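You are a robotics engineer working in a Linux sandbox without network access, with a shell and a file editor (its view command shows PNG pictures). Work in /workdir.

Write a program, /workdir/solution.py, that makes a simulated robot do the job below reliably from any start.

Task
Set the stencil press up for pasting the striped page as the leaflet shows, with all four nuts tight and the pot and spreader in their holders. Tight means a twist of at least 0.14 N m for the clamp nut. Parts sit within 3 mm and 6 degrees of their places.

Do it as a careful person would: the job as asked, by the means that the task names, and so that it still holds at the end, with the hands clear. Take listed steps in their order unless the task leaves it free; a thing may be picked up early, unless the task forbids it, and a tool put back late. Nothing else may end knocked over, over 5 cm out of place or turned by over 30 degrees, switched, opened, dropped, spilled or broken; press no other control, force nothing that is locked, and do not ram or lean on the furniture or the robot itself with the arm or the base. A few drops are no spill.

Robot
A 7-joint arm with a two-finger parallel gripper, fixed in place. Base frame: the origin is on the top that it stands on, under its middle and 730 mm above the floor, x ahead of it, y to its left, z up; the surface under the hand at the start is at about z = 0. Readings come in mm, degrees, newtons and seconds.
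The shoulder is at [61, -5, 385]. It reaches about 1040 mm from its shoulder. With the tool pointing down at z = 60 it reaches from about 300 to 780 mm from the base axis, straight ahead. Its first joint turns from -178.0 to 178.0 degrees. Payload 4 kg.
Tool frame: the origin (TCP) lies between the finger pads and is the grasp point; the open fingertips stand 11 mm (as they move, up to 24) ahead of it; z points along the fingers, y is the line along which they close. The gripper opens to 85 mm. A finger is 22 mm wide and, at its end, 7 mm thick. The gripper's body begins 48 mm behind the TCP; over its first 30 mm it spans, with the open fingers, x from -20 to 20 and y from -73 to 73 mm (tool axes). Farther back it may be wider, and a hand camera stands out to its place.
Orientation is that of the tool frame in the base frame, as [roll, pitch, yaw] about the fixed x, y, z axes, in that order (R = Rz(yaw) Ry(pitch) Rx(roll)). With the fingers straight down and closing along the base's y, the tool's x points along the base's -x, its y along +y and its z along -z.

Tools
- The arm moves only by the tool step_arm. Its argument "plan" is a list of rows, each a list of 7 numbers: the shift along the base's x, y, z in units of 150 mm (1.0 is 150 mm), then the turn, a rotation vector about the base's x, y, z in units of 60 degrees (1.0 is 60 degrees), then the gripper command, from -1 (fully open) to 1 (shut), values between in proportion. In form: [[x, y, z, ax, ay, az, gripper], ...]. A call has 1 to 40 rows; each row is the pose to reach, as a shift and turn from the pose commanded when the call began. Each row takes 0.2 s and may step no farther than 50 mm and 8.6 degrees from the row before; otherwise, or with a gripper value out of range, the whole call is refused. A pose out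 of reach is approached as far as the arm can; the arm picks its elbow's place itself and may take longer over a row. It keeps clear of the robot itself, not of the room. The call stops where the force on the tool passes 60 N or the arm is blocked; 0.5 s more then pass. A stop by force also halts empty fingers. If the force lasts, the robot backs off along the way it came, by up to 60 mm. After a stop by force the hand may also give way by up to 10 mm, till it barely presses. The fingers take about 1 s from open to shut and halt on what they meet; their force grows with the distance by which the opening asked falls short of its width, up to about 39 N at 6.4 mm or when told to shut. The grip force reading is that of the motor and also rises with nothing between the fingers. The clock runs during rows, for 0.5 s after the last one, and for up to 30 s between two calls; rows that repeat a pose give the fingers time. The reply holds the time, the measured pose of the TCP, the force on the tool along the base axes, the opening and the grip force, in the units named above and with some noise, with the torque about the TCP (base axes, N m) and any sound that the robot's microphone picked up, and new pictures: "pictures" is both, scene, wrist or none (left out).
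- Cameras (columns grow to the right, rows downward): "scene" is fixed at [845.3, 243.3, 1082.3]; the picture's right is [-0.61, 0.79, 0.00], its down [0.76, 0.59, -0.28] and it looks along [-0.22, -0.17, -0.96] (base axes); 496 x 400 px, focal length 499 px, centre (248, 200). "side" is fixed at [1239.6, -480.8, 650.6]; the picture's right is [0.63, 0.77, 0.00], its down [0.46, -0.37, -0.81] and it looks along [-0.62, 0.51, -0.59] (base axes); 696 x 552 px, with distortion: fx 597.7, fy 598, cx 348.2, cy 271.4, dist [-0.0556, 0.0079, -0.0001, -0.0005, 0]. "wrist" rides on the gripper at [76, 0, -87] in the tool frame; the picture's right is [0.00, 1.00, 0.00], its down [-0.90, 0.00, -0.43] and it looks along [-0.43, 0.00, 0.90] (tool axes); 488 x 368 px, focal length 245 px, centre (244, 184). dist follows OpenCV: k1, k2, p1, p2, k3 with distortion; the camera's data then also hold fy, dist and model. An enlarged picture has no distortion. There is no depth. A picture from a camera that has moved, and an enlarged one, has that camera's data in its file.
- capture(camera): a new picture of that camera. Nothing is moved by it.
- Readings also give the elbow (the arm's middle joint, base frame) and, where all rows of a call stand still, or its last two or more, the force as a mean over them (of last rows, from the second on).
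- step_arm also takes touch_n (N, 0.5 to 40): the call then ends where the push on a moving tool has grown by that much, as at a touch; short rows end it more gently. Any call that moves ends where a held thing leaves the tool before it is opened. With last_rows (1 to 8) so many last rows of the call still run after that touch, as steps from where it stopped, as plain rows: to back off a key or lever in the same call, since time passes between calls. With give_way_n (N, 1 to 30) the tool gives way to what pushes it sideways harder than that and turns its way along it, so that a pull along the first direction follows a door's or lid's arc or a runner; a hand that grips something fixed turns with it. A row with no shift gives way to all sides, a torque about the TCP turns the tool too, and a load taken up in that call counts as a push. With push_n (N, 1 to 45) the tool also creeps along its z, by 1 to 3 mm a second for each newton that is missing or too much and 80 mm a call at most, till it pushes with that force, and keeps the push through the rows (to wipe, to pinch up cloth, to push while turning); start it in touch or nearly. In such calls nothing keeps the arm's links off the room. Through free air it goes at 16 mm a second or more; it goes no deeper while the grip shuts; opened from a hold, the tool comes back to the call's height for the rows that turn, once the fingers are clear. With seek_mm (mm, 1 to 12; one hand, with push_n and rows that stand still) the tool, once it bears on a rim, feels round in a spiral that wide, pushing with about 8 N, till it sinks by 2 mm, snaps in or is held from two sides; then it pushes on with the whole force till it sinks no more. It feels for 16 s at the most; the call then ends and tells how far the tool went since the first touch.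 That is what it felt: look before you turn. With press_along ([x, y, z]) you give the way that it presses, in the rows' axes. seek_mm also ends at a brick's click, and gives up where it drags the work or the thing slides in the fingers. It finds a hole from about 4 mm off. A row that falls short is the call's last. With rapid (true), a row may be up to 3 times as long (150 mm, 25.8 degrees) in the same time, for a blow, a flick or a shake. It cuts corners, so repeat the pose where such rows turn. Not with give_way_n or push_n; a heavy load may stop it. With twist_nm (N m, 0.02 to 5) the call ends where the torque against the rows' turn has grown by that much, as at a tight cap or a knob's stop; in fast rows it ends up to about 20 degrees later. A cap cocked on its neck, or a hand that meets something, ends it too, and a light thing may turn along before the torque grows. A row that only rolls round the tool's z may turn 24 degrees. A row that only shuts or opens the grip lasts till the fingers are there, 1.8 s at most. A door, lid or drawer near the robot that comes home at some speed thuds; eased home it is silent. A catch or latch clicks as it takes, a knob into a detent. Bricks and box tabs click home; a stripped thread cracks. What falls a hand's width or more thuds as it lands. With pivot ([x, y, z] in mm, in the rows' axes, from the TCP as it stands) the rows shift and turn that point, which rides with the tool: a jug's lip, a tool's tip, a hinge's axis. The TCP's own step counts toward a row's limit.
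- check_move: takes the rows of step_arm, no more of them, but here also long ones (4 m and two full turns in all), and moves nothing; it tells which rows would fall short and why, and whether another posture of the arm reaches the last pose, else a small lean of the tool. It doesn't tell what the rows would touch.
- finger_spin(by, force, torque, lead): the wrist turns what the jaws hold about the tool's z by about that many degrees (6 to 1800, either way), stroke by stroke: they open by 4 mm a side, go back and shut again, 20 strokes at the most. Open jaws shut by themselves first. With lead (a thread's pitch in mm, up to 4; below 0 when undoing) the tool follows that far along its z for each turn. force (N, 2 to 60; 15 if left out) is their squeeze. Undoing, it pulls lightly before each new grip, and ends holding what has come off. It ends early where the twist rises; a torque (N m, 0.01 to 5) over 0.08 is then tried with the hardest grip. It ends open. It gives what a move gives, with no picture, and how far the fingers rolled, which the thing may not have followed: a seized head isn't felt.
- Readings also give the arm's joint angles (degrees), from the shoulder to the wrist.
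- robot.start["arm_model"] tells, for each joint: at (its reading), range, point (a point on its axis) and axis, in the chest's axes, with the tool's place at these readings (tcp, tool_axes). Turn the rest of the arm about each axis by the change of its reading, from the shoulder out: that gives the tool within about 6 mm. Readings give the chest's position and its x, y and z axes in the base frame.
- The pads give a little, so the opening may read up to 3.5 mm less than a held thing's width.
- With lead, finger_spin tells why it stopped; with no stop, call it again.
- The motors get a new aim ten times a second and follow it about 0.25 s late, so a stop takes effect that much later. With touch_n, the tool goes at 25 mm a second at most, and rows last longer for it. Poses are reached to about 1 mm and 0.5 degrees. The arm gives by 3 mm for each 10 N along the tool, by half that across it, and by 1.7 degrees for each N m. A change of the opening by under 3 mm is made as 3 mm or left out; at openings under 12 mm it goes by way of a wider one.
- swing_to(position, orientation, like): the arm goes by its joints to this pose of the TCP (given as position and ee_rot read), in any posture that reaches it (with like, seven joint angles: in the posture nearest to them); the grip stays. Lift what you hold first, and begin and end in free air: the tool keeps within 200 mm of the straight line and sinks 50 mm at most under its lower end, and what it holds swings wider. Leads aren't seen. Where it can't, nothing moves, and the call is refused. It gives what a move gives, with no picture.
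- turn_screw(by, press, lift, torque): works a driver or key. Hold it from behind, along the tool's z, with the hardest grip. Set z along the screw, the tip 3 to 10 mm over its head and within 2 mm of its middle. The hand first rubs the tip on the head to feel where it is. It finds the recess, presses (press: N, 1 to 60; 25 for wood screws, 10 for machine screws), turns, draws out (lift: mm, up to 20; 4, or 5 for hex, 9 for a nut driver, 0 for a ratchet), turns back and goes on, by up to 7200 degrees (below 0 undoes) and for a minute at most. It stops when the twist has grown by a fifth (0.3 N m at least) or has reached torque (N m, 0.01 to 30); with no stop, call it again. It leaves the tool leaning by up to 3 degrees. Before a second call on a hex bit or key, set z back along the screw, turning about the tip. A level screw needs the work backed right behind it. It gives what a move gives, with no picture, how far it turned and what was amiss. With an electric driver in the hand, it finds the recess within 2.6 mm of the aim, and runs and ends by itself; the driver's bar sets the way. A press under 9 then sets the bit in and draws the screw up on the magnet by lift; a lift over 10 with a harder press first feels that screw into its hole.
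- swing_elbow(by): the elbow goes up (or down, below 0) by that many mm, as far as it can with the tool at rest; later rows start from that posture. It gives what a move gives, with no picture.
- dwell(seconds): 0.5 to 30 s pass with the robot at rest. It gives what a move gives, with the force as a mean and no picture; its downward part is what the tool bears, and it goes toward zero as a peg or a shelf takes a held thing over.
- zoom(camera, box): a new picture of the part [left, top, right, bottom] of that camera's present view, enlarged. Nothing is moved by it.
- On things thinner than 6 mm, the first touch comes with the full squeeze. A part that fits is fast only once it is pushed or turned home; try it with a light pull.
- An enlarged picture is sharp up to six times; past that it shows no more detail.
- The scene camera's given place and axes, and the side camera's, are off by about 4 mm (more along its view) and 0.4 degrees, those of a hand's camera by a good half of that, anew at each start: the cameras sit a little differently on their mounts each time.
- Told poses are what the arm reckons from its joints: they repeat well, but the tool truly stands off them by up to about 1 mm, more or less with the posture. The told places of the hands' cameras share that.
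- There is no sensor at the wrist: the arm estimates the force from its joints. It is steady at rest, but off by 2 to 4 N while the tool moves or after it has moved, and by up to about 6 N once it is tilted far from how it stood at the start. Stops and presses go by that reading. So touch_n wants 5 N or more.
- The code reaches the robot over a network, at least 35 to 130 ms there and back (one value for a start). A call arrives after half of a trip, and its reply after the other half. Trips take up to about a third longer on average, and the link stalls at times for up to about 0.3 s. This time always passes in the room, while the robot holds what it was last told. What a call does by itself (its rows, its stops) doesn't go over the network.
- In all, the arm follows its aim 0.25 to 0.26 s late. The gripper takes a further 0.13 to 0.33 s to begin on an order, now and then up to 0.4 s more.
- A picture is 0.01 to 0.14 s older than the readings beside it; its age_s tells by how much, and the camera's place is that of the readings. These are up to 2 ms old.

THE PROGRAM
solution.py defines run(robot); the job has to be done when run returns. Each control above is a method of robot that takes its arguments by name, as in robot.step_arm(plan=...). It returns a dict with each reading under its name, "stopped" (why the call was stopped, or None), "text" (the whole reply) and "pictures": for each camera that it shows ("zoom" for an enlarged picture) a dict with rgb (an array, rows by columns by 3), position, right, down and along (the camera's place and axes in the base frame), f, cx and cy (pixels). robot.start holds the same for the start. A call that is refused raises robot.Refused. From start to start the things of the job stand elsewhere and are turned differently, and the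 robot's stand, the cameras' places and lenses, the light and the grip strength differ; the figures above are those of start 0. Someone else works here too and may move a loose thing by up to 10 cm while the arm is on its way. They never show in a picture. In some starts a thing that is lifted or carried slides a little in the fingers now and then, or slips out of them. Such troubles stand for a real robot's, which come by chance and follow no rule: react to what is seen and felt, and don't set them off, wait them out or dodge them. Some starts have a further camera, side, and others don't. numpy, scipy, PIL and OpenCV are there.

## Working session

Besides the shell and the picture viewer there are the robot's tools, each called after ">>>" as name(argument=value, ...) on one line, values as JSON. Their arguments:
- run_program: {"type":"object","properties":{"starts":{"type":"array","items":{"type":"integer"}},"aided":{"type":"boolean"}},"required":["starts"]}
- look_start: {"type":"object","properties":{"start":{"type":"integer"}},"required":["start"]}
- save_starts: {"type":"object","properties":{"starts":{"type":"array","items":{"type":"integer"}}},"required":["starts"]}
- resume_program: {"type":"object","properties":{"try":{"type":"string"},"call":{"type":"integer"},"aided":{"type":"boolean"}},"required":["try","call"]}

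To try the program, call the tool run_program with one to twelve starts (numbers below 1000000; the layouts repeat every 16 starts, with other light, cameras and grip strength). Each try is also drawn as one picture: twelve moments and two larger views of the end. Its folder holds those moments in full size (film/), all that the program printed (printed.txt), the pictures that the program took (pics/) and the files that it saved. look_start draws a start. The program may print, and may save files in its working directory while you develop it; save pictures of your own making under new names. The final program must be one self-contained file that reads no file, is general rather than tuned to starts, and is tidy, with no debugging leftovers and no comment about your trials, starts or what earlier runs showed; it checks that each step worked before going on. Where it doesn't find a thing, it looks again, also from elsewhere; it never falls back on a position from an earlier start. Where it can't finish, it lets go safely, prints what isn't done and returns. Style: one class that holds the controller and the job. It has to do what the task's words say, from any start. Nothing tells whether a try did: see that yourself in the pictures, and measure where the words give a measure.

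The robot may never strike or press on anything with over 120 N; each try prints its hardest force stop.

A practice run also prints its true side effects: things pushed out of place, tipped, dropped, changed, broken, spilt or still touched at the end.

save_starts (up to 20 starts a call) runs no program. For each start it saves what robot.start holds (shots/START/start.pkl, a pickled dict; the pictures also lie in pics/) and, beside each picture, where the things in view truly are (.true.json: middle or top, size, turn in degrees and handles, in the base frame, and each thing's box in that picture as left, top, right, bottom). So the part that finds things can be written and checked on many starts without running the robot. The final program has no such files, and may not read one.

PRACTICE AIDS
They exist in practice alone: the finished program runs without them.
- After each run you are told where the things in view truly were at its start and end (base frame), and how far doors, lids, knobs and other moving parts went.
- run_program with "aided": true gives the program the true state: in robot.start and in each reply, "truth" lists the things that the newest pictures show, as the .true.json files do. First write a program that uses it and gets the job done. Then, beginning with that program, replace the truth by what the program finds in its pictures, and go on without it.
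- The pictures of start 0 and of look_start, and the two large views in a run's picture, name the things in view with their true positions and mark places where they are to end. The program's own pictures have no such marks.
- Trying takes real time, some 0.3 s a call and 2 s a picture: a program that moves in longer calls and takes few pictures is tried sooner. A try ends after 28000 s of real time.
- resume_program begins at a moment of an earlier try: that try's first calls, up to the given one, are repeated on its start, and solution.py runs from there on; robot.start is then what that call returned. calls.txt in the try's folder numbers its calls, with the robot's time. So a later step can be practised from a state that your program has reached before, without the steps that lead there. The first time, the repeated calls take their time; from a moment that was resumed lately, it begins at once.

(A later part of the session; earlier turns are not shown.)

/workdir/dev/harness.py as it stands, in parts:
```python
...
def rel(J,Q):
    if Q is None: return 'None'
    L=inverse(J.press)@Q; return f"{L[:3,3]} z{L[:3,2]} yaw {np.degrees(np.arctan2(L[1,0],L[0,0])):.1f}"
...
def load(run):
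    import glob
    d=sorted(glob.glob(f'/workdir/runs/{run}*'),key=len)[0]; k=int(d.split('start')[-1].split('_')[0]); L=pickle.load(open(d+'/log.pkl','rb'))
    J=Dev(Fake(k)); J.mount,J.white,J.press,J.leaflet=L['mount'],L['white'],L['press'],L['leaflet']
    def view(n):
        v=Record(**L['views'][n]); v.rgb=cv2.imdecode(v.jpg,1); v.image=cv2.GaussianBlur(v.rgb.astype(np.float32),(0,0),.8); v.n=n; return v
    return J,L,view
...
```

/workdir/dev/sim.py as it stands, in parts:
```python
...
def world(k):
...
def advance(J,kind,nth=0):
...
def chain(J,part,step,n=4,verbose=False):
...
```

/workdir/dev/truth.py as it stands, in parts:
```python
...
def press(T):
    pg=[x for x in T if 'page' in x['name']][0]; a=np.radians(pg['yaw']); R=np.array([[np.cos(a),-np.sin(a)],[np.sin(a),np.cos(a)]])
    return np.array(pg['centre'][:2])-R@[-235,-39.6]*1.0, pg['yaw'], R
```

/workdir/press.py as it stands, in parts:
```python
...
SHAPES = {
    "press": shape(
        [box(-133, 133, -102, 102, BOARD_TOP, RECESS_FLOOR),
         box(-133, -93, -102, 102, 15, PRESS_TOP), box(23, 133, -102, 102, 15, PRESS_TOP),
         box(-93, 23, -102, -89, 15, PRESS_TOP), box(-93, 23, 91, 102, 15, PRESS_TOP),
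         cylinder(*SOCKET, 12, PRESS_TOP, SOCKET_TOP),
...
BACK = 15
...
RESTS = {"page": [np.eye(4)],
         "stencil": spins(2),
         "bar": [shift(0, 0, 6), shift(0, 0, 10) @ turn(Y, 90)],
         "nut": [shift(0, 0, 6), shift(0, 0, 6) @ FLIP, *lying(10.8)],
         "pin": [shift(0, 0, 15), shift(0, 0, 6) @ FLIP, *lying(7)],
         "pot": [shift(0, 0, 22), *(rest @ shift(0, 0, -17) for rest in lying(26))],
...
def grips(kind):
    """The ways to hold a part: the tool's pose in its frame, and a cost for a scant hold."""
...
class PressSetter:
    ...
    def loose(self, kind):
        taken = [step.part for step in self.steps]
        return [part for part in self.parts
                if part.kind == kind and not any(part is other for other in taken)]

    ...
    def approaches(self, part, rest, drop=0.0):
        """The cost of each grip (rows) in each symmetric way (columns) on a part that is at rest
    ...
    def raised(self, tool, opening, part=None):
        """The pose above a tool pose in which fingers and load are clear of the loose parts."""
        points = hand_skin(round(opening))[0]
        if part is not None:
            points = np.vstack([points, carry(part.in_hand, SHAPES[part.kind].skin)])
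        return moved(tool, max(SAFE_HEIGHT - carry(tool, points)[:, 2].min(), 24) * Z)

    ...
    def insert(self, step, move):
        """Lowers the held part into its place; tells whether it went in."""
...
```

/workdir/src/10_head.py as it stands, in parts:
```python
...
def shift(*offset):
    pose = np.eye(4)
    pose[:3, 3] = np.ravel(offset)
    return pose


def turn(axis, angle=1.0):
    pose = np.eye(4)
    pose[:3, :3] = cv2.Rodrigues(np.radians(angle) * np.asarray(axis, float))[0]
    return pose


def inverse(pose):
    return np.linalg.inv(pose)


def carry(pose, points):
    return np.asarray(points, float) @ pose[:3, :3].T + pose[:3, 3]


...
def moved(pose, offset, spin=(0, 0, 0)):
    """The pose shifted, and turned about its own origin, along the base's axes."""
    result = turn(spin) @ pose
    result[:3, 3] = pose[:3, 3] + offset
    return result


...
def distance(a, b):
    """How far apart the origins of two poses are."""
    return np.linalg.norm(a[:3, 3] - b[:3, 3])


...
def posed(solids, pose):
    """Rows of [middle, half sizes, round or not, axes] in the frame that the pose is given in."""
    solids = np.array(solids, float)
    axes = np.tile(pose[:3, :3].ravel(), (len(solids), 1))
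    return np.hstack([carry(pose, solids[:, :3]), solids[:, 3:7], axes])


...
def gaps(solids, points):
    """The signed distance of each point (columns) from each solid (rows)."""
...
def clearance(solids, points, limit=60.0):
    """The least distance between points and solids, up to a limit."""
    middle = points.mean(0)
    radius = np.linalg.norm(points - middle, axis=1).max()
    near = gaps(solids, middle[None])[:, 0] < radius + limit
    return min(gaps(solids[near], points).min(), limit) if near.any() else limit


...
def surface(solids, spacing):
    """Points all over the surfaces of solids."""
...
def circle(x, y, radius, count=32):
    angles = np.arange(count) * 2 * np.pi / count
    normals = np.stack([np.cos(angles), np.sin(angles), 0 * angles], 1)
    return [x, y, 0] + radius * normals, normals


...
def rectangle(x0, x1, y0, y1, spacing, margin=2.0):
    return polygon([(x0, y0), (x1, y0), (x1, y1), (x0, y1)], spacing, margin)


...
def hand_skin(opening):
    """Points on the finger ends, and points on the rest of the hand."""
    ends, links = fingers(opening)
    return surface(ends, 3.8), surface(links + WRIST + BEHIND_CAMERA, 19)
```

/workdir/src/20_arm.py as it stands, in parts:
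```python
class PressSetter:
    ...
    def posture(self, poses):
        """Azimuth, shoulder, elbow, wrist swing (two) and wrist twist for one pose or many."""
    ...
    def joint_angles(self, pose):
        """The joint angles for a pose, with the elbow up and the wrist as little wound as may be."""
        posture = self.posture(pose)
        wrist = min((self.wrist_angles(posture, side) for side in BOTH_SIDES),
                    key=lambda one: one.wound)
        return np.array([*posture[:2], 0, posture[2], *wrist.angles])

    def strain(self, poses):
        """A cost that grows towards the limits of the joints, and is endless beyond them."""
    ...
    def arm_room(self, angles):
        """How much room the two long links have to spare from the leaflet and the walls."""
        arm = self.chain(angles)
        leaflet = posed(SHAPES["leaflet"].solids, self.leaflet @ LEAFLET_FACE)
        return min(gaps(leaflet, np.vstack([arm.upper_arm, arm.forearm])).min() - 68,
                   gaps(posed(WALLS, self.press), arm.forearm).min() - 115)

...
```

```bash
cd /workdir; grep -n "bar" runs/023_start41/log.txt | head -12 | cut -c1-200; sed -n '/== bar \[ 41/,$p' runs/023_start41/log.txt | cut -c1-200 | head -40; echo; sed -n '/== spreader/,$p' runs/023_start34/log.txt | cut -c1-220 | grep -v "^position\|^ee_rot\|^wrist_f\|^ft_tor\|^opening\|^gripper_f\|^chest\|^clock" | head -90
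```

```text
25:    sight bar 0.47 [492. 165.]
26:  [11] bar 0.08 [496.81 164.59   9.83] z[ 0.99 -0.11 -0.  ] yaw 157.8
49:    sight bar 0.91 [-392.  113.]
50:    sight bar 0.65 [-264.  185.]
51:    sight bar 0.62 [-22. 151.]
52:    sight bar 0.37 [-198.  203.]
53:    sight bar 0.37 [-460.  125.]
54:    sight bar 0.36 [-324.  103.]
55:  [22] bar 0.95 [-391.81  113.77   13.89] z[ 0. -0.  1.] yaw 81.3
56:  [23] bar 0.64 [-265.15  189.68   11.76] z[-0.    0.25  0.97] yaw 100.9
57:  [24] bar 0.07 [-199.67  197.99   16.85] z[-0.22  0.92 -0.32] yaw -93.6
58:  [25] bar 0.31 [-472.47  128.14    6.05] z[-0.2   0.03  0.98] yaw 78.3
== bar [ 41. -18.] t=230.5
  checkpoint call 180
  [66] bar 0.94 [-265.57  191.     11.23] z[0.   0.24 0.97] yaw 101.1
  [67] bar 0.94 [-265.54  190.92   11.32] z[0.   0.25 0.97] yaw 101.1
  [68] bar 0.94 [-265.53  191.     11.05] z[0.   0.24 0.97] yaw 101.1
  [69] bar 0.94 [-265.55  190.95   11.23] z[0.   0.24 0.97] yaw 101.1
  [70] bar 0.94 [-265.54  190.91   11.25] z[0.   0.24 0.97] yaw 101.1
  [71] bar 0.94 [-265.55  190.96   11.26] z[0.   0.24 0.97] yaw 101.1
  [72] bar 0.94 [-265.54  190.92   11.3 ] z[0.   0.24 0.97] yaw 101.1
  [73] bar 0.94 [-265.54  190.92   11.24] z[0.   0.24 0.97] yaw 101.1
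  [74] bar 0.94 [-265.53  190.92   11.32] z[0.   0.25 0.97] yaw 101.1
  [75] bar 0.94 [-265.53  191.     11.03] z[0.   0.24 0.97] yaw 101.1
  [76] bar 0.94 [-265.56  190.95   11.15] z[0.   0.24 0.97] yaw 101.0
  [77] bar 0.94 [-265.54  190.93   11.31] z[0.   0.25 0.97] yaw 101.1
  [78] bar 0.94 [-265.53  190.99   11.03] z[0.   0.25 0.97] yaw 101.1
  [79] bar 0.94 [-265.61  191.02   11.22] z[0.   0.24 0.97] yaw 101.0
  [80] bar 0.94 [-265.54  190.93   11.22] z[0.   0.24 0.97] yaw 101.1
  [81] bar 0.94 [-265.54  191.01   11.02] z[0.   0.25 0.97] yaw 101.1
Stopped, because the bar could not be placed.
Not done: placing the bar, placing the nut, placing the nut, placing the nut, placing the nut, placing the pot, placing the spreader.

== spreader [ 97. -55.] t=1224.0
  checkpoint call 408
MOVE spreader t=1224.0 cost 14.7 stage True [320.  120.   13.5] z[-0.97  0.26 -0.  ] yaw -105.0 from tilt 0 post [  14.   70.   54.   -0.   56. -149.] to tilt 0 post [26. 75. 42. -0. 62.  4.] grip [-2.   -0.   21.09]
  [115] spreader 0.85 [240.73   5.65  20.67] z[ 1. -0.  0.] yaw 90.0
MOVE spreader t=1238.4 cost 14.9 stage True [320.  120.   13.5] z[-0.97  0.26 -0.  ] yaw -105.0 from tilt 0 post [  14.   70.   54.    0.   56. -149.] to tilt 0 post [26. 75. 42. -0. 62.  4.] grip [-2.   -0.   21.09]
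  [116] spreader 0.88 [240.97   5.39  20.67] z[ 1. -0.  0.] yaw 90.0
  gripped t=1248.2 F [0.1, 1.1, 1.1] T [-0.26, -0.1, -0.09] op 12.0 gf 23.4 
  [117] spreader 0.70 [320.34 120.25  69.81] z[-0.96  0.27  0.  ] yaw -105.4 inhand d [0.34 0.04 0.1 ] [ 0.05 -0.01  0.18]
  put down t=1265.8 F [-1.7, 0.8, 4.0] T [-0.41, 0.04, -0.01] op 12.0 gf 23.1 
  [118] spreader 0.89 [320.25 119.65  13.67] z[-0.97  0.26 -0.  ] yaw -104.8
MOVE spreader t=1268.9 cost 8.6 stage False  from tilt 50 post [ 24.  68. 104.  -5. -42.   6.] to tilt 40 post [ 22.  59. 103.  36.   0. 119.] grip [-6.71 -0.   23.62]
  [119] spreader 0.80 [320.22 119.73  13.67] z[-0.97  0.25 -0.  ] yaw -104.6
MOVE spreader t=1278.5 cost 8.6 stage False  from tilt 50 post [ 24.  68. 104.  -5. -42.   6.] to tilt 40 post [ 22.  59. 103.  36.   0. 119.] grip [-6.71 -0.   23.62]
  [120] spreader 0.69 [322.07 119.26  13.67] z[-0.97  0.25 -0.  ] yaw -104.8
  gripped t=1287.5 F [-1.3, 0.9, 1.8] T [-0.27, -0.01, -0.11] op 12.0 gf 22.7 
  [121] press 0.94 d [ 0.96 -0.98 -0.  ] [-0.01  0.03  0.09]
  [121] spreader 0.71 [ 96.95 -54.88 104.99] z[0.01 0.   1.  ] yaw -0.1 inhand d [-1.39 -0.04 -1.56] [ 0.4  -0.27 -0.22]
  [122] press 0.91 d [ 0.98 -1.41 -0.03] [ 0.03  0.01 -0.03]
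  [122] spreader 0.72 [ 97.55 -56.06  81.78] z[-0.  0.  1.] yaw -0.6 inhand d [-0.14 -0.09  0.01] [-0.21 -0.02  0.71]
  lined up t=1301.5 F [-1.7, 0.9, 2.4] T [0.15, -0.22, 0.05] op 12.0 gf 22.8  off [ 0.21  0.48 27.39]
  STOP stopped in row 7: the force on the tool changed  [-1.5, 1.0, 0.4] [ 98.24 -37.16  88.34] z[ 0.01 -0.64 -0.77] yaw 90.2
  lowered t=1303.5 F [-1.5, 1.0, 0.4] T [-0.09, -0.2, 0.02] op 12.0 gf 22.8 stopped in row 7: the force on the tool  off [ 0.51 -0.12 25.29]
  STOP fell short [2.0, -0.6, 7.0] [ 97.82 -33.2   61.64] z[-0.02 -0.66 -0.75] yaw 88.2
mean force: [-1.39, 0.05, 8.08]
joint angles: [25.5, 60.4, 3.1, 101.6, 86.9, 36.2, 27.9]
elbow: [392.8, 152.9, 592.9]
joints allow a turn about the tool's z of: [340.0, -140.0]
the tool went since the first touch: [-2.7, 1.7, -1.7]
  sought t=1322.1 F [2.0, -0.6, 7.0] T [-0.04, -0.24, 0.0] op 12.0 gf 23.1  off [-2.59  2.38 -1.41]
  STOP fell short [-1.3, 0.7, 0.9] [ 96.61 -18.42  91.64] z[-0.03 -0.65 -0.76] yaw 88.1
  NOT ARRIVED [ 25.4  55.9   0.9 103.   81.2  38.1  34. ] want [ 2. 51.  0. 76.  0. 53. 43.] [ 97. -55. 147.] z[-0.  0. -1.] yaw -0.0
  [123] press 0.87 d [ 0.55 -1.17 -0.01] [ 0.07 -0.03 -0.09]
  [123] spreader 0.62 [ 97.31 -56.28  50.52] z[0. 0. 1.] yaw -0.6
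gauge [-0.17 -0.02 -0.45] [-0.31 -0.13 -0.56] 0.6203681221923801
The press is set up.
```

```bash
cd /workdir && for r in 16 20 30 31 22 33 34; do echo "--- $r"; grep -n -B1 -A1 "NOT ARR\|fell short\|ANEW\|!!" runs/023_start$r/log.txt | cut -c1-220; done
```

```text
--- 16
334-  lowered t=1321.4 F [-2.9, 0.9, 1.8] T [-0.07, -0.48, -0.08] op 12.0 gf 28.6  off [-0.3  -0.09 -0.97]
335:  NOT ARRIVED [-12.4  58.   -0.5 125.1  64.3 -51.2   3.7] want [ 17.  44.   0.  93.   0.  43. 118.] [ 97. -55. 147.] z[-0. -0. -1.] yaw -0.0
336-  [128] press 0.83 d [ 0.23 -0.2  -0.05] [ 0.01  0.   -0.06]
--- 20
381-  lowered t=1390.7 F [2.5, 3.0, 0.8] T [-0.25, 0.23, -0.06] op 12.0 gf 42.9 stopped in row 5: the force on the tool  off [ 0.97  0.56 27.44]
382:  STOP fell short [2.3, 3.5, 8.0] [ 96.33 -71.68  70.66] z[ 0.01  0.73 -0.69] yaw -91.3
383-clock: 1411.1
--- 30
132-  [46] stencil 0.52 [270.56 110.94   7.87] z[-0.  0.  1.] yaw 0.3
133:  ANEW t 135.8
134-    sight stencil 0.80 [299.95 109.  ]
--- 31
--- 22
159-  [63] pin 0.00 [ 7. 78. 28.] z[-0. -0.  1.] yaw 0.0
160:  ANEW t 180.0
161-    sight pin 0.44 [-73.  79.]
--- 33
236-  [102] nut 0.05 [-389.17  -48.27   16.21] z[0.41 0.02 0.91] yaw 1.8
237:  ANEW t 554.2
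238-    sight nut 0.80 [-320.  -91.]
--- 34
65-  [26] page 0.13 [-237.17  -37.04    7.97] z[-0.  0.  1.] yaw 0.7
66:  ANEW t 46.5
67-    sight page 0.85 [-295.51  -23.  ]
--
300-  lowered t=1303.5 F [-1.5, 1.0, 0.4] T [-0.09, -0.2, 0.02] op 12.0 gf 22.8 stopped in row 7: the force on the tool  off [ 0.51 -0.12 25.29]
301:  STOP fell short [2.0, -0.6, 7.0] [ 97.82 -33.2   61.64] z[-0.02 -0.66 -0.75] yaw 88.2
302-clock: 1322.1
--
316-  sought t=1322.1 F [2.0, -0.6, 7.0] T [-0.04, -0.24, 0.0] op 12.0 gf 23.1  off [-2.59  2.38 -1.41]
317:  STOP fell short [-1.3, 0.7, 0.9] [ 96.61 -18.42  91.64] z[-0.03 -0.65 -0.76] yaw 88.1
318:  NOT ARRIVED [ 25.4  55.9   0.9 103.   81.2  38.1  34. ] want [ 2. 51.  0. 76.  0. 53. 43.] [ 97. -55. 147.] z[-0.  0. -1.] yaw -0.0
319-  [123] press 0.87 d [ 0.55 -1.17 -0.01] [ 0.07 -0.03 -0.09]
```

```bash
cd /workdir && cat > tmp/a1.py <<'E'
import sys; sys.path.insert(0,'dev')
from harness import *
J,L,view=load('023_start41')
J.__dict__.update(pickle.load(open('runs/023_start41/state_180.pkl','rb')))
part=J.loose('bar')[0]; part.pose=[e[2] for e in L['log'] if e[1]=='bar'][-1]; print(part.pose)
src=J.approaches(part,part.pose); T=grips('bar')
print(np.isfinite(src.costs).sum(), src.costs.shape)
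seen=set()
for row,col in zip(*np.unravel_index(np.argsort(src.costs+T.cost[:,None],axis=None),src.costs.shape)):
    if not np.isfinite(src.costs[row,col]): break
    if (T.family[row],col) in seen: continue
    seen.add((T.family[row],col)); tool=src.tools[row,col]; op=T.opening[row]; backed=tool@shift(0,0,-BACK); above=J.raised(backed,op)
    solids=np.vstack([src.solids,posed(SHAPES['bar'].solids,part.pose)]); e,b=hand_skin(round(op))
    way=[tool,tool@shift(0,0,-BACK/2),*(moved(backed,z*Z) for z in (0,15,35))]
    print(T.family[row],col,round(src.costs[row,col],1),round(T.cost[row],1),J.posture(tool).round(),J.strain(above).round(1),J.posture(above)[2].round(),[round(J.arm_room(J.joint_angles(p))) for p in(tool,above)],[(round(clearance(solids,carry(p,e))),round(clearance(solids,carry(p,b)))) for p in way])
tools=src.tools.reshape(-1,4,4); tilt=np.degrees(np.arccos(-tools[:,2,2])); ok=tilt<66
print('steep',ok.sum(),'strain ok',np.isfinite(J.strain(tools[ok])).sum())
E
python3 tmp/a1.py; grep -n "MOVE bar" runs/020_start25/log.txt | cut -c1-220; python3 dev/harness.py 023_start41 66,67 2 720
```

```text
[[ -0.8   -0.57  -0.17 210.91]
 [  0.54  -0.82   0.18 -62.69]
 [ -0.24   0.05   0.97  10.92]
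 [  0.     0.     0.     1.  ]]
52 (4901, 4)
2 1 4.4 2.8 [ 35.  68. 133.  25.  17.  11.] 1.1 136.0 [12, 38] [(2, -1), (7, -1), (7, -1), (17, 7), (36, 17)]
1 1 4.4 2.9 [ 35.  72. 124.  26.  31.  10.] 0.2 127.0 [-9, 17] [(2, -5), (7, -6), (7, -6), (16, -5), (35, 5)]
27 0 3.8 3.8 [-100.   72.  135.  -27.   14.  -11.] 1.6 138.0 [177, 177] [(3, -21), (7, -19), (7, -21), (14, -18), (13, -21)]
14 1 3.9 3.7 [ 33.  73. 128.  27.  26.  10.] 0.5 131.0 [-2, 24] [(3, -5), (7, -5), (7, -5), (15, 2), (34, 12)]
15 1 3.9 3.8 [ 33.  69. 137.  26.  11.  12.] 1.9 140.0 [19, 45] [(3, 6), (7, 6), (7, 6), (17, 14), (36, 17)]
0 0 5.0 2.7 [-99.  78. 129. -30.  23. -10.] 0.8 133.0 [177, 177] [(2, -21), (6, -21), (7, -21), (13, -21), (29, -21)]
26 0 4.3 3.5 [-101.   76.  126.  -28.   29.  -10.] 0.4 130.0 [177, 177] [(3, -21), (7, -21), (7, -21), (13, -21), (15, -20)]
41 1 3.5 4.3 [ 35.  68. 133.  25.  17.  11.] 1.1 136.0 [12, 38] [(2, -1), (2, -1), (3, -1), (16, 7), (36, 17)]
1 0 5.3 2.8 [-98.  74. 139. -28.   8. -12.] inf 142.0 [178, 177] [(2, -20), (7, -20), (7, -20), (15, -20), (27, -18)]
40 1 3.8 4.4 [ 35.  72. 124.  26.  31.  10.] 0.2 127.0 [-9, 17] [(2, -5), (2, -6), (3, -6), (15, -5), (34, 5)]
0 1 5.6 2.7 [ 35.  78. 114.  28.  46.   9.] 0.2 118.0 [-31, -5] [(2, -24), (5, -24), (7, -21), (13, -6), (32, -6)]
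13 1 5.1 3.5 [ 34.  79. 118.  29.  41.   9.] 0.2 122.0 [-24, 2] [(3, -23), (6, -23), (7, -20), (13, -6), (32, -1)]
39 0 4.4 4.2 [-99.  78. 129. -30.  23. -10.] 0.8 133.0 [177, 177] [(2, -19), (2, -21), (2, -20), (13, -21), (32, -21)]
40 0 4.6 4.3 [-98.  74. 139. -28.   8. -12.] inf 142.0 [178, 177] [(2, -21), (2, -20), (2, -21), (14, -21), (31, -17)]
39 1 5.0 4.2 [ 35.  78. 114.  28.  46.   9.] 0.2 117.0 [-31, -5] [(2, -24), (2, -24), (2, -21), (13, -6), (32, -6)]
steep 7824 strain ok 1597
145:MOVE bar t=157.4 cost 5.0 stage False  from tilt 20 post [-85.  53. 138. -17.  -1. -57.] to tilt 20 post [-21.  57.  91.  -9.  50. -27.] grip [-0.   -0.   25.02]
147:MOVE bar t=164.3 cost 4.5 stage False  from tilt 20 post [-85.  53. 138. -17.  -1. -57.] to tilt 20 post [-21.  57.  91.  -9.  50. -27.] grip [-0.   -0.   25.02]
161:MOVE bar t=187.0 cost 9.7 stage False  from tilt 45 post [ 32.  69. 137.  26.  11.  12.] to tilt 40 post [-11.  77.  51. -31.  82. -47.] grip [23.15 -0.    8.95]
163:MOVE bar t=195.1 cost 9.8 stage False  from tilt 45 post [ 33.  70. 138.  26.  10.  10.] to tilt 40 post [-11.  77.  51. -31.  82. -47.] grip [23.15 -0.    8.95]
```

View /workdir/tmp/v.png

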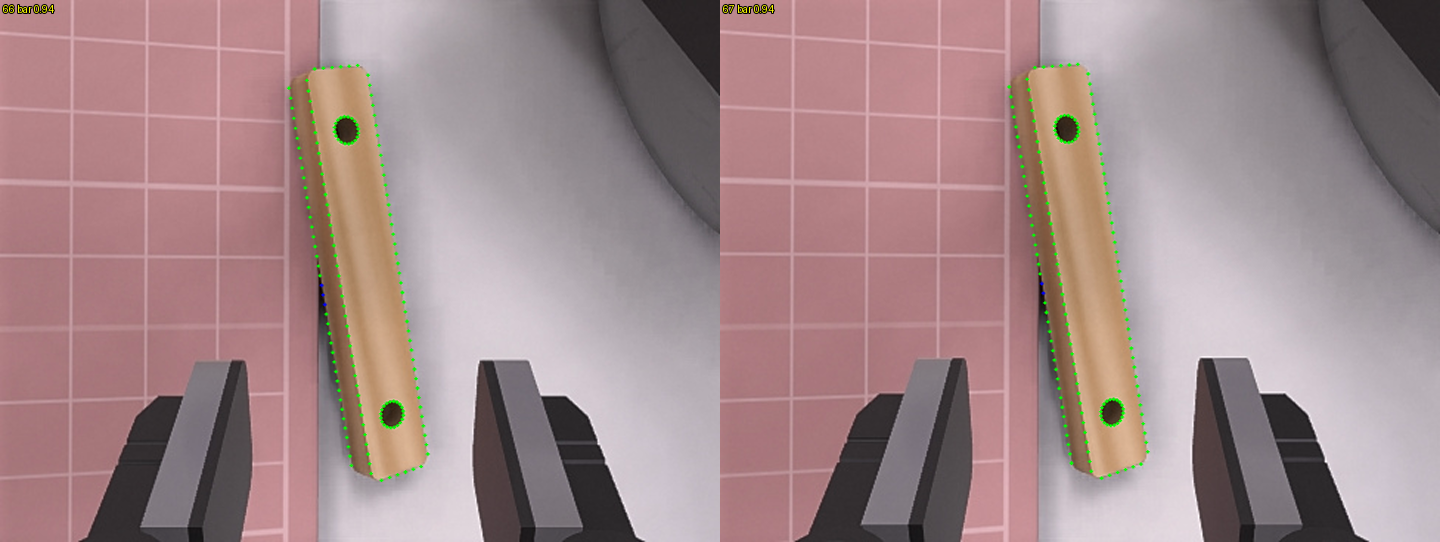

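```bash
cd /workdir && cat dev/truth.py; cat > tmp/a2.py <<'E'
import sys; sys.path.insert(0,'dev')
from sim import *
im=np.full((900,1500,3),255,np.uint8)
def px(p): return (int(750+p[0]*1.2),int(500-p[1]*1.2))
cv2.rectangle(im,px((-400,-140)),px((400,180)),(200,150,150),1); cv2.rectangle(im,px((-133,-102)),px((133,102)),(100,100,100),1)
col={'bar':(160,110,40),'nut':(200,180,0),'pin':(255,0,0),'pot':(0,0,0),'page':(0,0,255),'stencil':(0,160,160),'spreader':(255,0,255)}
for k in range(16):
    J=world(k); I=inverse(J.press); b=carry(I,(0,0,0)); print(k,J.press[:2,3],round(np.degrees(np.arctan2(J.press[1,0],J.press[0,0]))),'base',b[:2],'leaflet',(I@J.leaflet)[:2,3])
    cv2.putText(im,str(k),px(b+[0,(k%4)*8,0]),0,.5,(0,0,0))
    for p in J.parts:
        L=I@p.pose
        if p.kind=='bar': cv2.line(im,px(carry(L,(0,-60,0))),px(carry(L,(0,60,0))),col['bar'],2)
        else: cv2.circle(im,px(L[:3,3]),int({'nut':11,'pin':7,'pot':26}.get(p.kind,4)*1.2),col[p.kind],1)
        if p.kind in('bar','nut','pin','pot'): cv2.putText(im,str(k),px(L[:3,3]),0,.35,(0,0,0))
cv2.imwrite('tmp/v.png',im[...,::-1])
E
python3 tmp/a2.py
```

```text
import json, numpy as np
def things(s):
    T={}
    for c in ('scene','side','wrist'):
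        try: t=json.load(open(f'/workdir/shots/{s}/pics/000_{c}.true.json'))['things']
        except Exception: continue
        for x in t: T[(x['name'],tuple(x['centre']))]=x
    return list(T.values())
def press(T):
    pg=[x for x in T if 'page' in x['name']][0]; a=np.radians(pg['yaw']); R=np.array([[np.cos(a),-np.sin(a)],[np.sin(a),np.cos(a)]])
    return np.array(pg['centre'][:2])-R@[-235,-39.6]*1.0, pg['yaw'], R
0 [575.83  39.17] 135 base [379.48 434.87] leaflet [-37.71 285.38]
1 [540.83   3.17] 135 base [380.18 384.66] leaflet [ 23.19 289.93]
2 [533.17  -9.83] 45 base [-370.06  383.96] leaflet [ -9.54 284.46]
3 [484.4 370. ] 90 base [-370.   484.4] leaflet [ 34.93 269.83]
4 [540.83   3.17] 135 base [380.18 384.66] leaflet [-57.42 275.79]
5 [463.17 -80.83] 45 base [-270.36  384.66] leaflet [ -0. 232.]
6 [469.83   3.17] 135 base [329.98 334.46] leaflet [ -0. 232.]
7 [463.17 -80.83] 45 base [-270.36  384.66] leaflet [ -0. 232.]
8 [504.83  39.17] 135 base [329.27 384.66] leaflet [-19.54 289.27]
9 [533.17  -9.83] 45 base [-370.06  383.96] leaflet [ -0. 232.]
10 [484.4 370. ] 90 base [-370.   484.4] leaflet [ -0. 232.]
11 [384.4 370. ] 90 base [-370.   384.4] leaflet [  0. 232.]
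12 [533.17  -9.83] 45 base [-370.06  383.96] leaflet [ 69.76 251.  ]
13 [504.83  39.17] 135 base [329.27 384.66] leaflet [  0. 232.]
14 [540.83   3.17] 135 base [380.18 384.66] leaflet [-37.22 256.03]
15 [504.83 109.17] 135 base [279.77 434.16] leaflet [-62.16 263.74]
```

View /workdir/tmp/v.png

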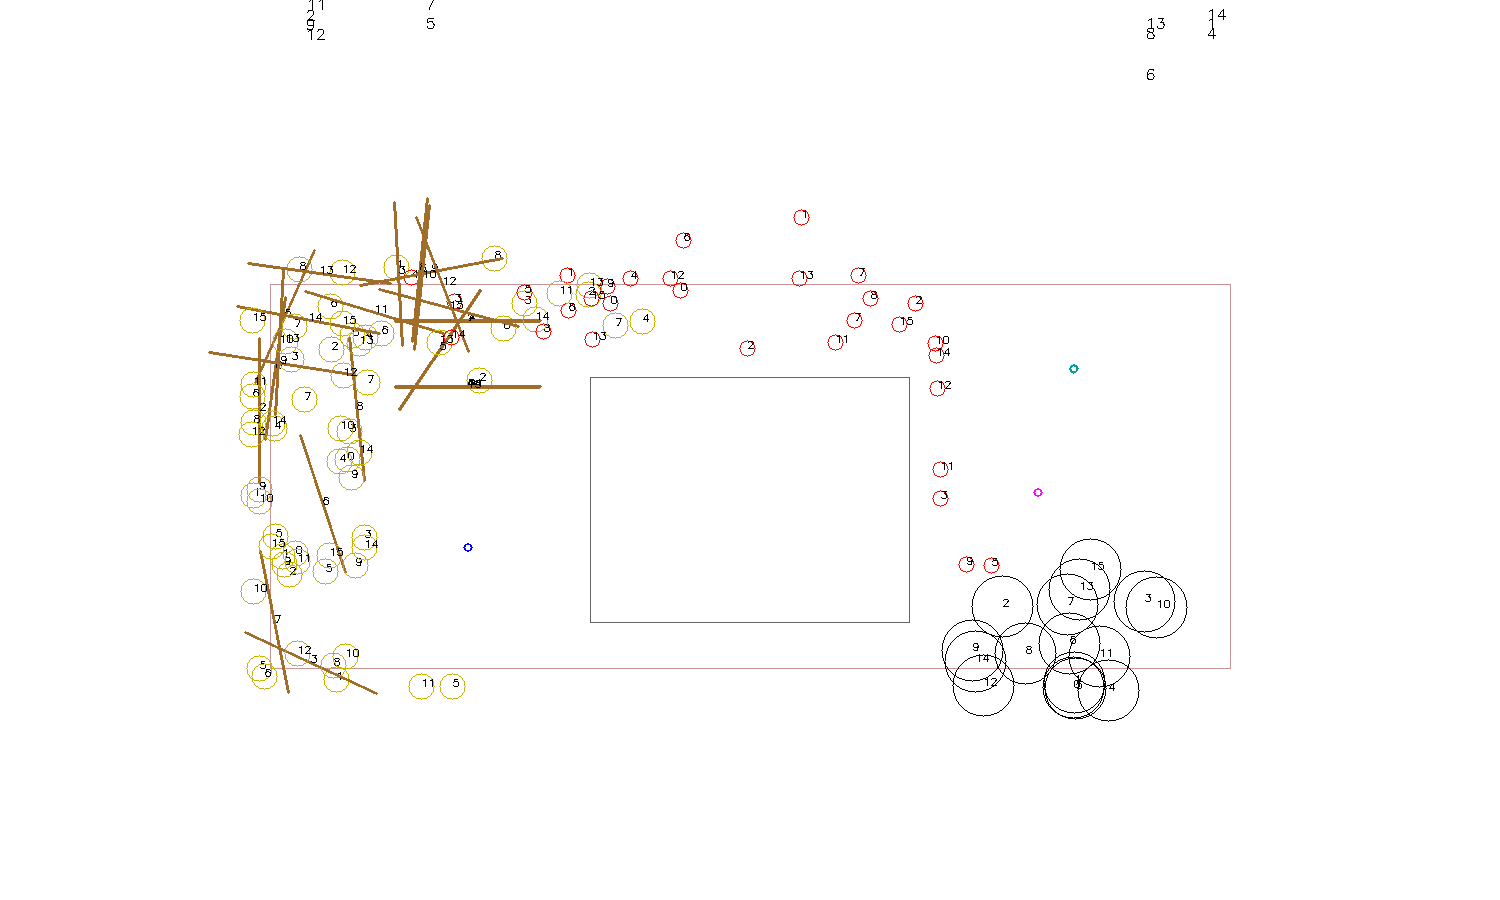

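```bash
cd /workdir && cat > dev/mc.py <<'E'
import os; os.environ['OMP_NUM_THREADS']='1'; os.environ['OPENBLAS_NUM_THREADS']='1'
import sys; sys.path.insert(0,'/workdir/dev')
from sim import *
from multiprocessing import Pool
from scipy.optimize import minimize
def settle(J,kind,Q):
    pts=surface(SHAPES[kind].solids,2.0); I=inverse(J.press)
    def drop(a,full=False):
        R=turn([a[0],a[1],0])@shift(-Q[:3,3])@Q; p=carry(R,pts)+Q[:3,3]*[1,1,0]
        fl=np.where((np.abs(p[:,0])<400)&(p[:,1]>-140)&(p[:,1]<180),8,0); z=(fl-p[:,2]).max()
        return shift(Q[0,3],Q[1,3],z)@R if full else z
    a=np.zeros(2)
    for st in (2,1,.5):
        for _ in range(20):
            c=[a+st*np.array([np.cos(t),np.sin(t)]) for t in np.arange(16)*np.pi/8]; z=[drop(x) for x in c]
            if min(z)<drop(a)-1e-3 and np.linalg.norm(a)<32: a=c[int(np.argmin(z))]
            else: break
    return J.press@drop(a,True)
def sample(seed,kind):
    r=np.random.default_rng(seed); J=world(int(r.integers(16)))
    J.leaflet=J.press@shift(r.uniform(-70,70),r.uniform(213,251),0)@turn(Z,r.uniform(-8,8))
    s=advance(J,kind,int(r.integers(sum(x.kind==kind for x in J.steps))))
    J.parts=[p for p in J.parts if p.kind!=kind or any(p is x.part for x in J.steps)]
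    for _ in range(200):
        if kind in('bar','nut'): xy=(r.uniform(-418,-90 if kind=='nut' else -200),r.uniform(-155,200)) if r.random()<.5 else (r.uniform(-418,-200),r.uniform(120,200))
        elif kind=='pin': xy=(r.uniform(-290,205),r.uniform(125,215)) if r.random()<.8 else (r.uniform(155,205),r.uniform(-60,130))
        elif kind=='pot': xy=(r.uniform(185,345),r.uniform(-160,-55))
        else: xy=(r.uniform(-380,380),r.uniform(-130,170))
        rest=RESTS[kind][0] if kind not in('pin','nut') or r.random()<.6 else RESTS[kind][int(r.choice([1,2]))]
        Q=settle(J,kind,shift(*xy,0)@turn(Z,r.uniform(0,360))@rest) if kind!='pin' else J.press@shift(*xy,8*(xy[1]<180))@turn(Z,r.uniform(0,360))@rest
        if clearance(J.solids(),carry(Q,SHAPES[kind].skin)+[0,0,.6])>-.3 and clearance(J.solids(),carry(Q,SHAPES[kind].skin[:]*[1.25,1.08,1])+[0,0,6])>0: break
    part=Record(kind=kind,pose=Q,failures=0); J.parts.append(part); return J,part,s
def f(a):
    J,part,s=sample(*a); Q=part.pose; t=time.time(); c=chain(J,part,s)
    return a,c,f'base {Q[:3,3].round()} r {np.linalg.norm(Q[:2,3]-[60,0]):.0f} {rel(J,Q)} lf {(inverse(J.press)@J.leaflet)[:2,3].round()} {time.time()-t:.0f}s'
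if __name__=='__main__':
    for kind in sys.argv[1].split(','):
        with Pool(os.cpu_count()) as p: R=p.map(f,[(k,kind) for k in range(int(sys.argv[2]))],1)
        bad=[x for x in R if x[1][-1][0]!='G']; print(kind,'bad',len(bad),'of',len(R),'staged',sum(len(x[1])>1 for x in R))
        for x in bad: print(' ',x[0][0],x[1],x[2])
E
nproc; python3 - <<'E'
import sys; sys.path.insert(0,'/workdir/dev')
from harness import *
import glob
for d in sorted(glob.glob('/workdir/runs/02[013]_*')):
    L=pickle.load(open(d+'/log.pkl','rb')); Q=inverse(L['press'])@L['leaflet']; print(d[-11:],Q[:2,3].round(),round(np.degrees(np.arctan2(Q[1,0],Q[0,0]))),end=' | ')
E
time timeout 560 python3 dev/mc.py bar,nut 120
```

```text
2
020_start17 [ 22. 249.] -1 | 020_start18 [-13. 244.] -4 | 020_start19 [ 30. 230.] -6 | 020_start21 [ 95. 227.] 6 | 020_start25 [ 70. 232.] -7 | 020_start26 [ 39. 245.] -7 | 020_start27 [ 67. 245.] -6 | 020_start28 [ 71. 212.] 1 | 021_start19 [ 30. 230.] -6 | 021_start38 [-55. 224.] 2 | 021_start39 [ 75. 241.] -3 | 021_start45 [-52. 253.] -1 | 023_start16 [-41. 246.] -6 | 023_start20 [-58. 237.] -1 | 023_start22 [-54. 224.] 2 | 023_start30 [-40. 216.] -2 | 023_start31 [-60. 224.] 2 | 023_start33 [ 22. 250.] -1 | 023_start34 [-13. 245.] -4 | 023_start41 [ 70. 230.] -6 | bar bad 5 of 120 staged 0
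  14 ['NONE'] base [194. -93.  14.] r 163 [-298.46  180.99   13.91] z[0.   0.16 0.99] yaw -102.3 lf [-19. 240.] 3s
  20 ['NONE'] base [ 910. -197.   13.] r 873 [-402.38 -119.87   13.5 ] z[-0.34  0.    0.94] yaw -5.3 lf [ -5. 218.] 3s
  49 ['NONE'] base [ 741. -383.    6.] r 781 [-415.04  182.11    6.  ] z[0. 0. 1.] yaw -1.5 lf [ 13. 228.] 3s
  105 ['NONE'] base [ 692. -373.   14.] r 734 [-373.09  158.6    14.  ] z[0. 0. 1.] yaw -165.4 lf [ 69. 217.] 3s
  119 ['NONE'] base [ 645. -405.   11.] r 712 [-412.8   165.07   11.34] z[-0.07  0.07  1.  ] yaw 6.1 lf [ 32. 244.] 2s
nut bad 3 of 120 staged 35
  14 ['NONE'] base [194. -93.  19.] r 163 [-298.46  180.99   18.83] z[-0.89 -0.44  0.1 ] yaw -147.4 lf [-19. 240.] 14s
  60 ['NONE'] base [183. -81.   6.] r 147 [-297.98  197.45    6.  ] z[-0.  0. -1.] yaw -65.0 lf [-66. 215.] 14s
  107 ['NONE'] base [ 824. -269.   19.] r 810 [-392.9    -7.46   18.95] z[ 0.41 -0.91  0.  ] yaw -66.0 lf [ -3. 232.] 14s
real	5m20.085s
user	10m8.286s
sys	0m16.023s
```

```bash
cd /workdir && cat > dev/why.py <<'E'
import sys; sys.path.insert(0,'/workdir/dev')
from mc import *
def why(J,part,n=6):
    src=J.approaches(part,part.pose); T=grips(part.kind)
    tools=src.tools.reshape(-1,4,4); tilt=np.degrees(np.arccos(np.clip(-tools[:,2,2],-1,1))); ok=tilt<66
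    print('steep',ok.sum(),'strain ok',np.isfinite(J.strain(tools[ok])).sum(),'tips ok',np.isfinite(src.costs).sum(),'neigh',[(p.kind,round(clearance(posed(SHAPES[p.kind].solids,p.pose),carry(part.pose,SHAPES[part.kind].skin)))) for p in J.parts if p is not part and distance(p.pose,part.pose)<90])
    seen=set(); out=[]
    for row,col in zip(*np.unravel_index(np.argsort(src.costs+T.cost[:,None],axis=None),src.costs.shape)):
        if not np.isfinite(src.costs[row,col]) or len(seen)>150: break
        if (T.family[row],col) in seen: continue
        seen.add((T.family[row],col)); tool=src.tools[row,col]; op=T.opening[row]; backed=tool@shift(0,0,-BACK); above=J.raised(backed,op)
        solids=np.vstack([src.solids,posed(SHAPES[part.kind].solids,part.pose)]); e,b=hand_skin(round(op))
        way=[tool,tool@shift(0,0,-BACK/2),*(moved(backed,z*Z) for z in (0,15,35))]
        ar=min(J.arm_room(J.joint_angles(p)) for p in(tool,above)); fe=min(clearance(solids,carry(p,e)) for p in way); fb=min(clearance(solids,carry(p,b)) for p in way)
        who=int(np.min([gaps(solids,carry(p,b)).min(1) for p in way],0).argmin())
        out.append((min(ar-2,fe-.8,fb-7,0 if np.isfinite(J.strain(above)) else -5),f'fam {T.family[row]} col {col} cost {src.costs[row,col]+T.cost[row]:.1f} post {J.posture(tool).round()} above {J.strain(above):.1f} arm {ar:.0f} fing {fe:.1f} body {fb:.1f} who {who}/{len(solids)}'))
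    for m,t in sorted(out,key=lambda x:-x[0])[:n]: print('   ',t)
if __name__=='__main__':
    for k in sys.argv[2].split(','):
        J,part,s=sample(int(k),sys.argv[1]); print(k,end=' '); why(J,part,4)
E
python3 dev/why.py bar 14,20,49,105,119; python3 dev/why.py nut 14,60,107
```

```text
14 steep 7824 strain ok 1010 tips ok 147 neigh [('nut', 43)]
    fam 15 col 0 cost 6.5 post [  8.  64. 137.  22.  11.  17.] above 1.6 arm 81 fing 4.2 body 6.1 who 30/52
    fam 41 col 0 cost 6.0 post [ 10.  63. 133.  21.  17.  17.] above 0.9 arm 81 fing 2.5 body 1.8 who 30/52
    fam 29 col 0 cost 5.0 post [  9.  59. 139.  18.   6.  18.] above 1.8 arm 81 fing 4.2 body 0.6 who 30/52
    fam 14 col 0 cost 6.5 post [ 10.  68. 127.  23.  27.  15.] above 0.3 arm 81 fing 3.8 body 0.2 who 5/52
20 steep 7824 strain ok 0 tips ok 0 neigh []
49 steep 7824 strain ok 0 tips ok 0 neigh []
105 steep 7824 strain ok 0 tips ok 0 neigh [('nut', 24)]
119 steep 7824 strain ok 0 tips ok 0 neigh [('nut', 41), ('nut', 7)]
14 steep 28360 strain ok 14056 tips ok 1036 neigh []
    fam 47 col 11 cost 5.1 post [-47.  53. 140.  -6.   6. 116.] above 2.2 arm 81 fing 2.6 body 6.7 who 0/52
    fam 61 col 23 cost 4.9 post [-47.  53. 140.  -6.   6. -64.] above 1.9 arm 81 fing 2.6 body 6.7 who 0/52
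    fam 11 col 11 cost 4.3 post [-46.  53. 140.  -7.   6. 115.] above 2.3 arm 81 fing 3.1 body 4.7 who 0/52
    fam 6 col 11 cost 5.4 post [ 12.  62. 137.  23.  12.  58.] above 1.6 arm 81 fing 2.3 body 4.4 who 30/52
60 steep 45936 strain ok 9844 tips ok 64 neigh []
    fam 68 col 13 cost 7.5 post [-34.  63. 121.  -0.  36.  -1.] above 0.0 arm 56 fing -5.8 body 9.7 who 30/48
    fam 32 col 13 cost 5.8 post [-34.  63. 121.  -0.  36.  -1.] above 0.0 arm 56 fing -5.8 body 10.1 who 30/48
    fam 69 col 13 cost 6.9 post [-34.  58. 131.  -0.  20.  -1.] above 0.4 arm 56 fing -5.9 body 1.9 who 30/48
    fam 33 col 13 cost 5.4 post [-34.  58. 131.  -0.  20.  -1.] above 0.4 arm 56 fing -6.0 body 2.3 who 30/48
107 steep 28620 strain ok 6524 tips ok 0 neigh []
```

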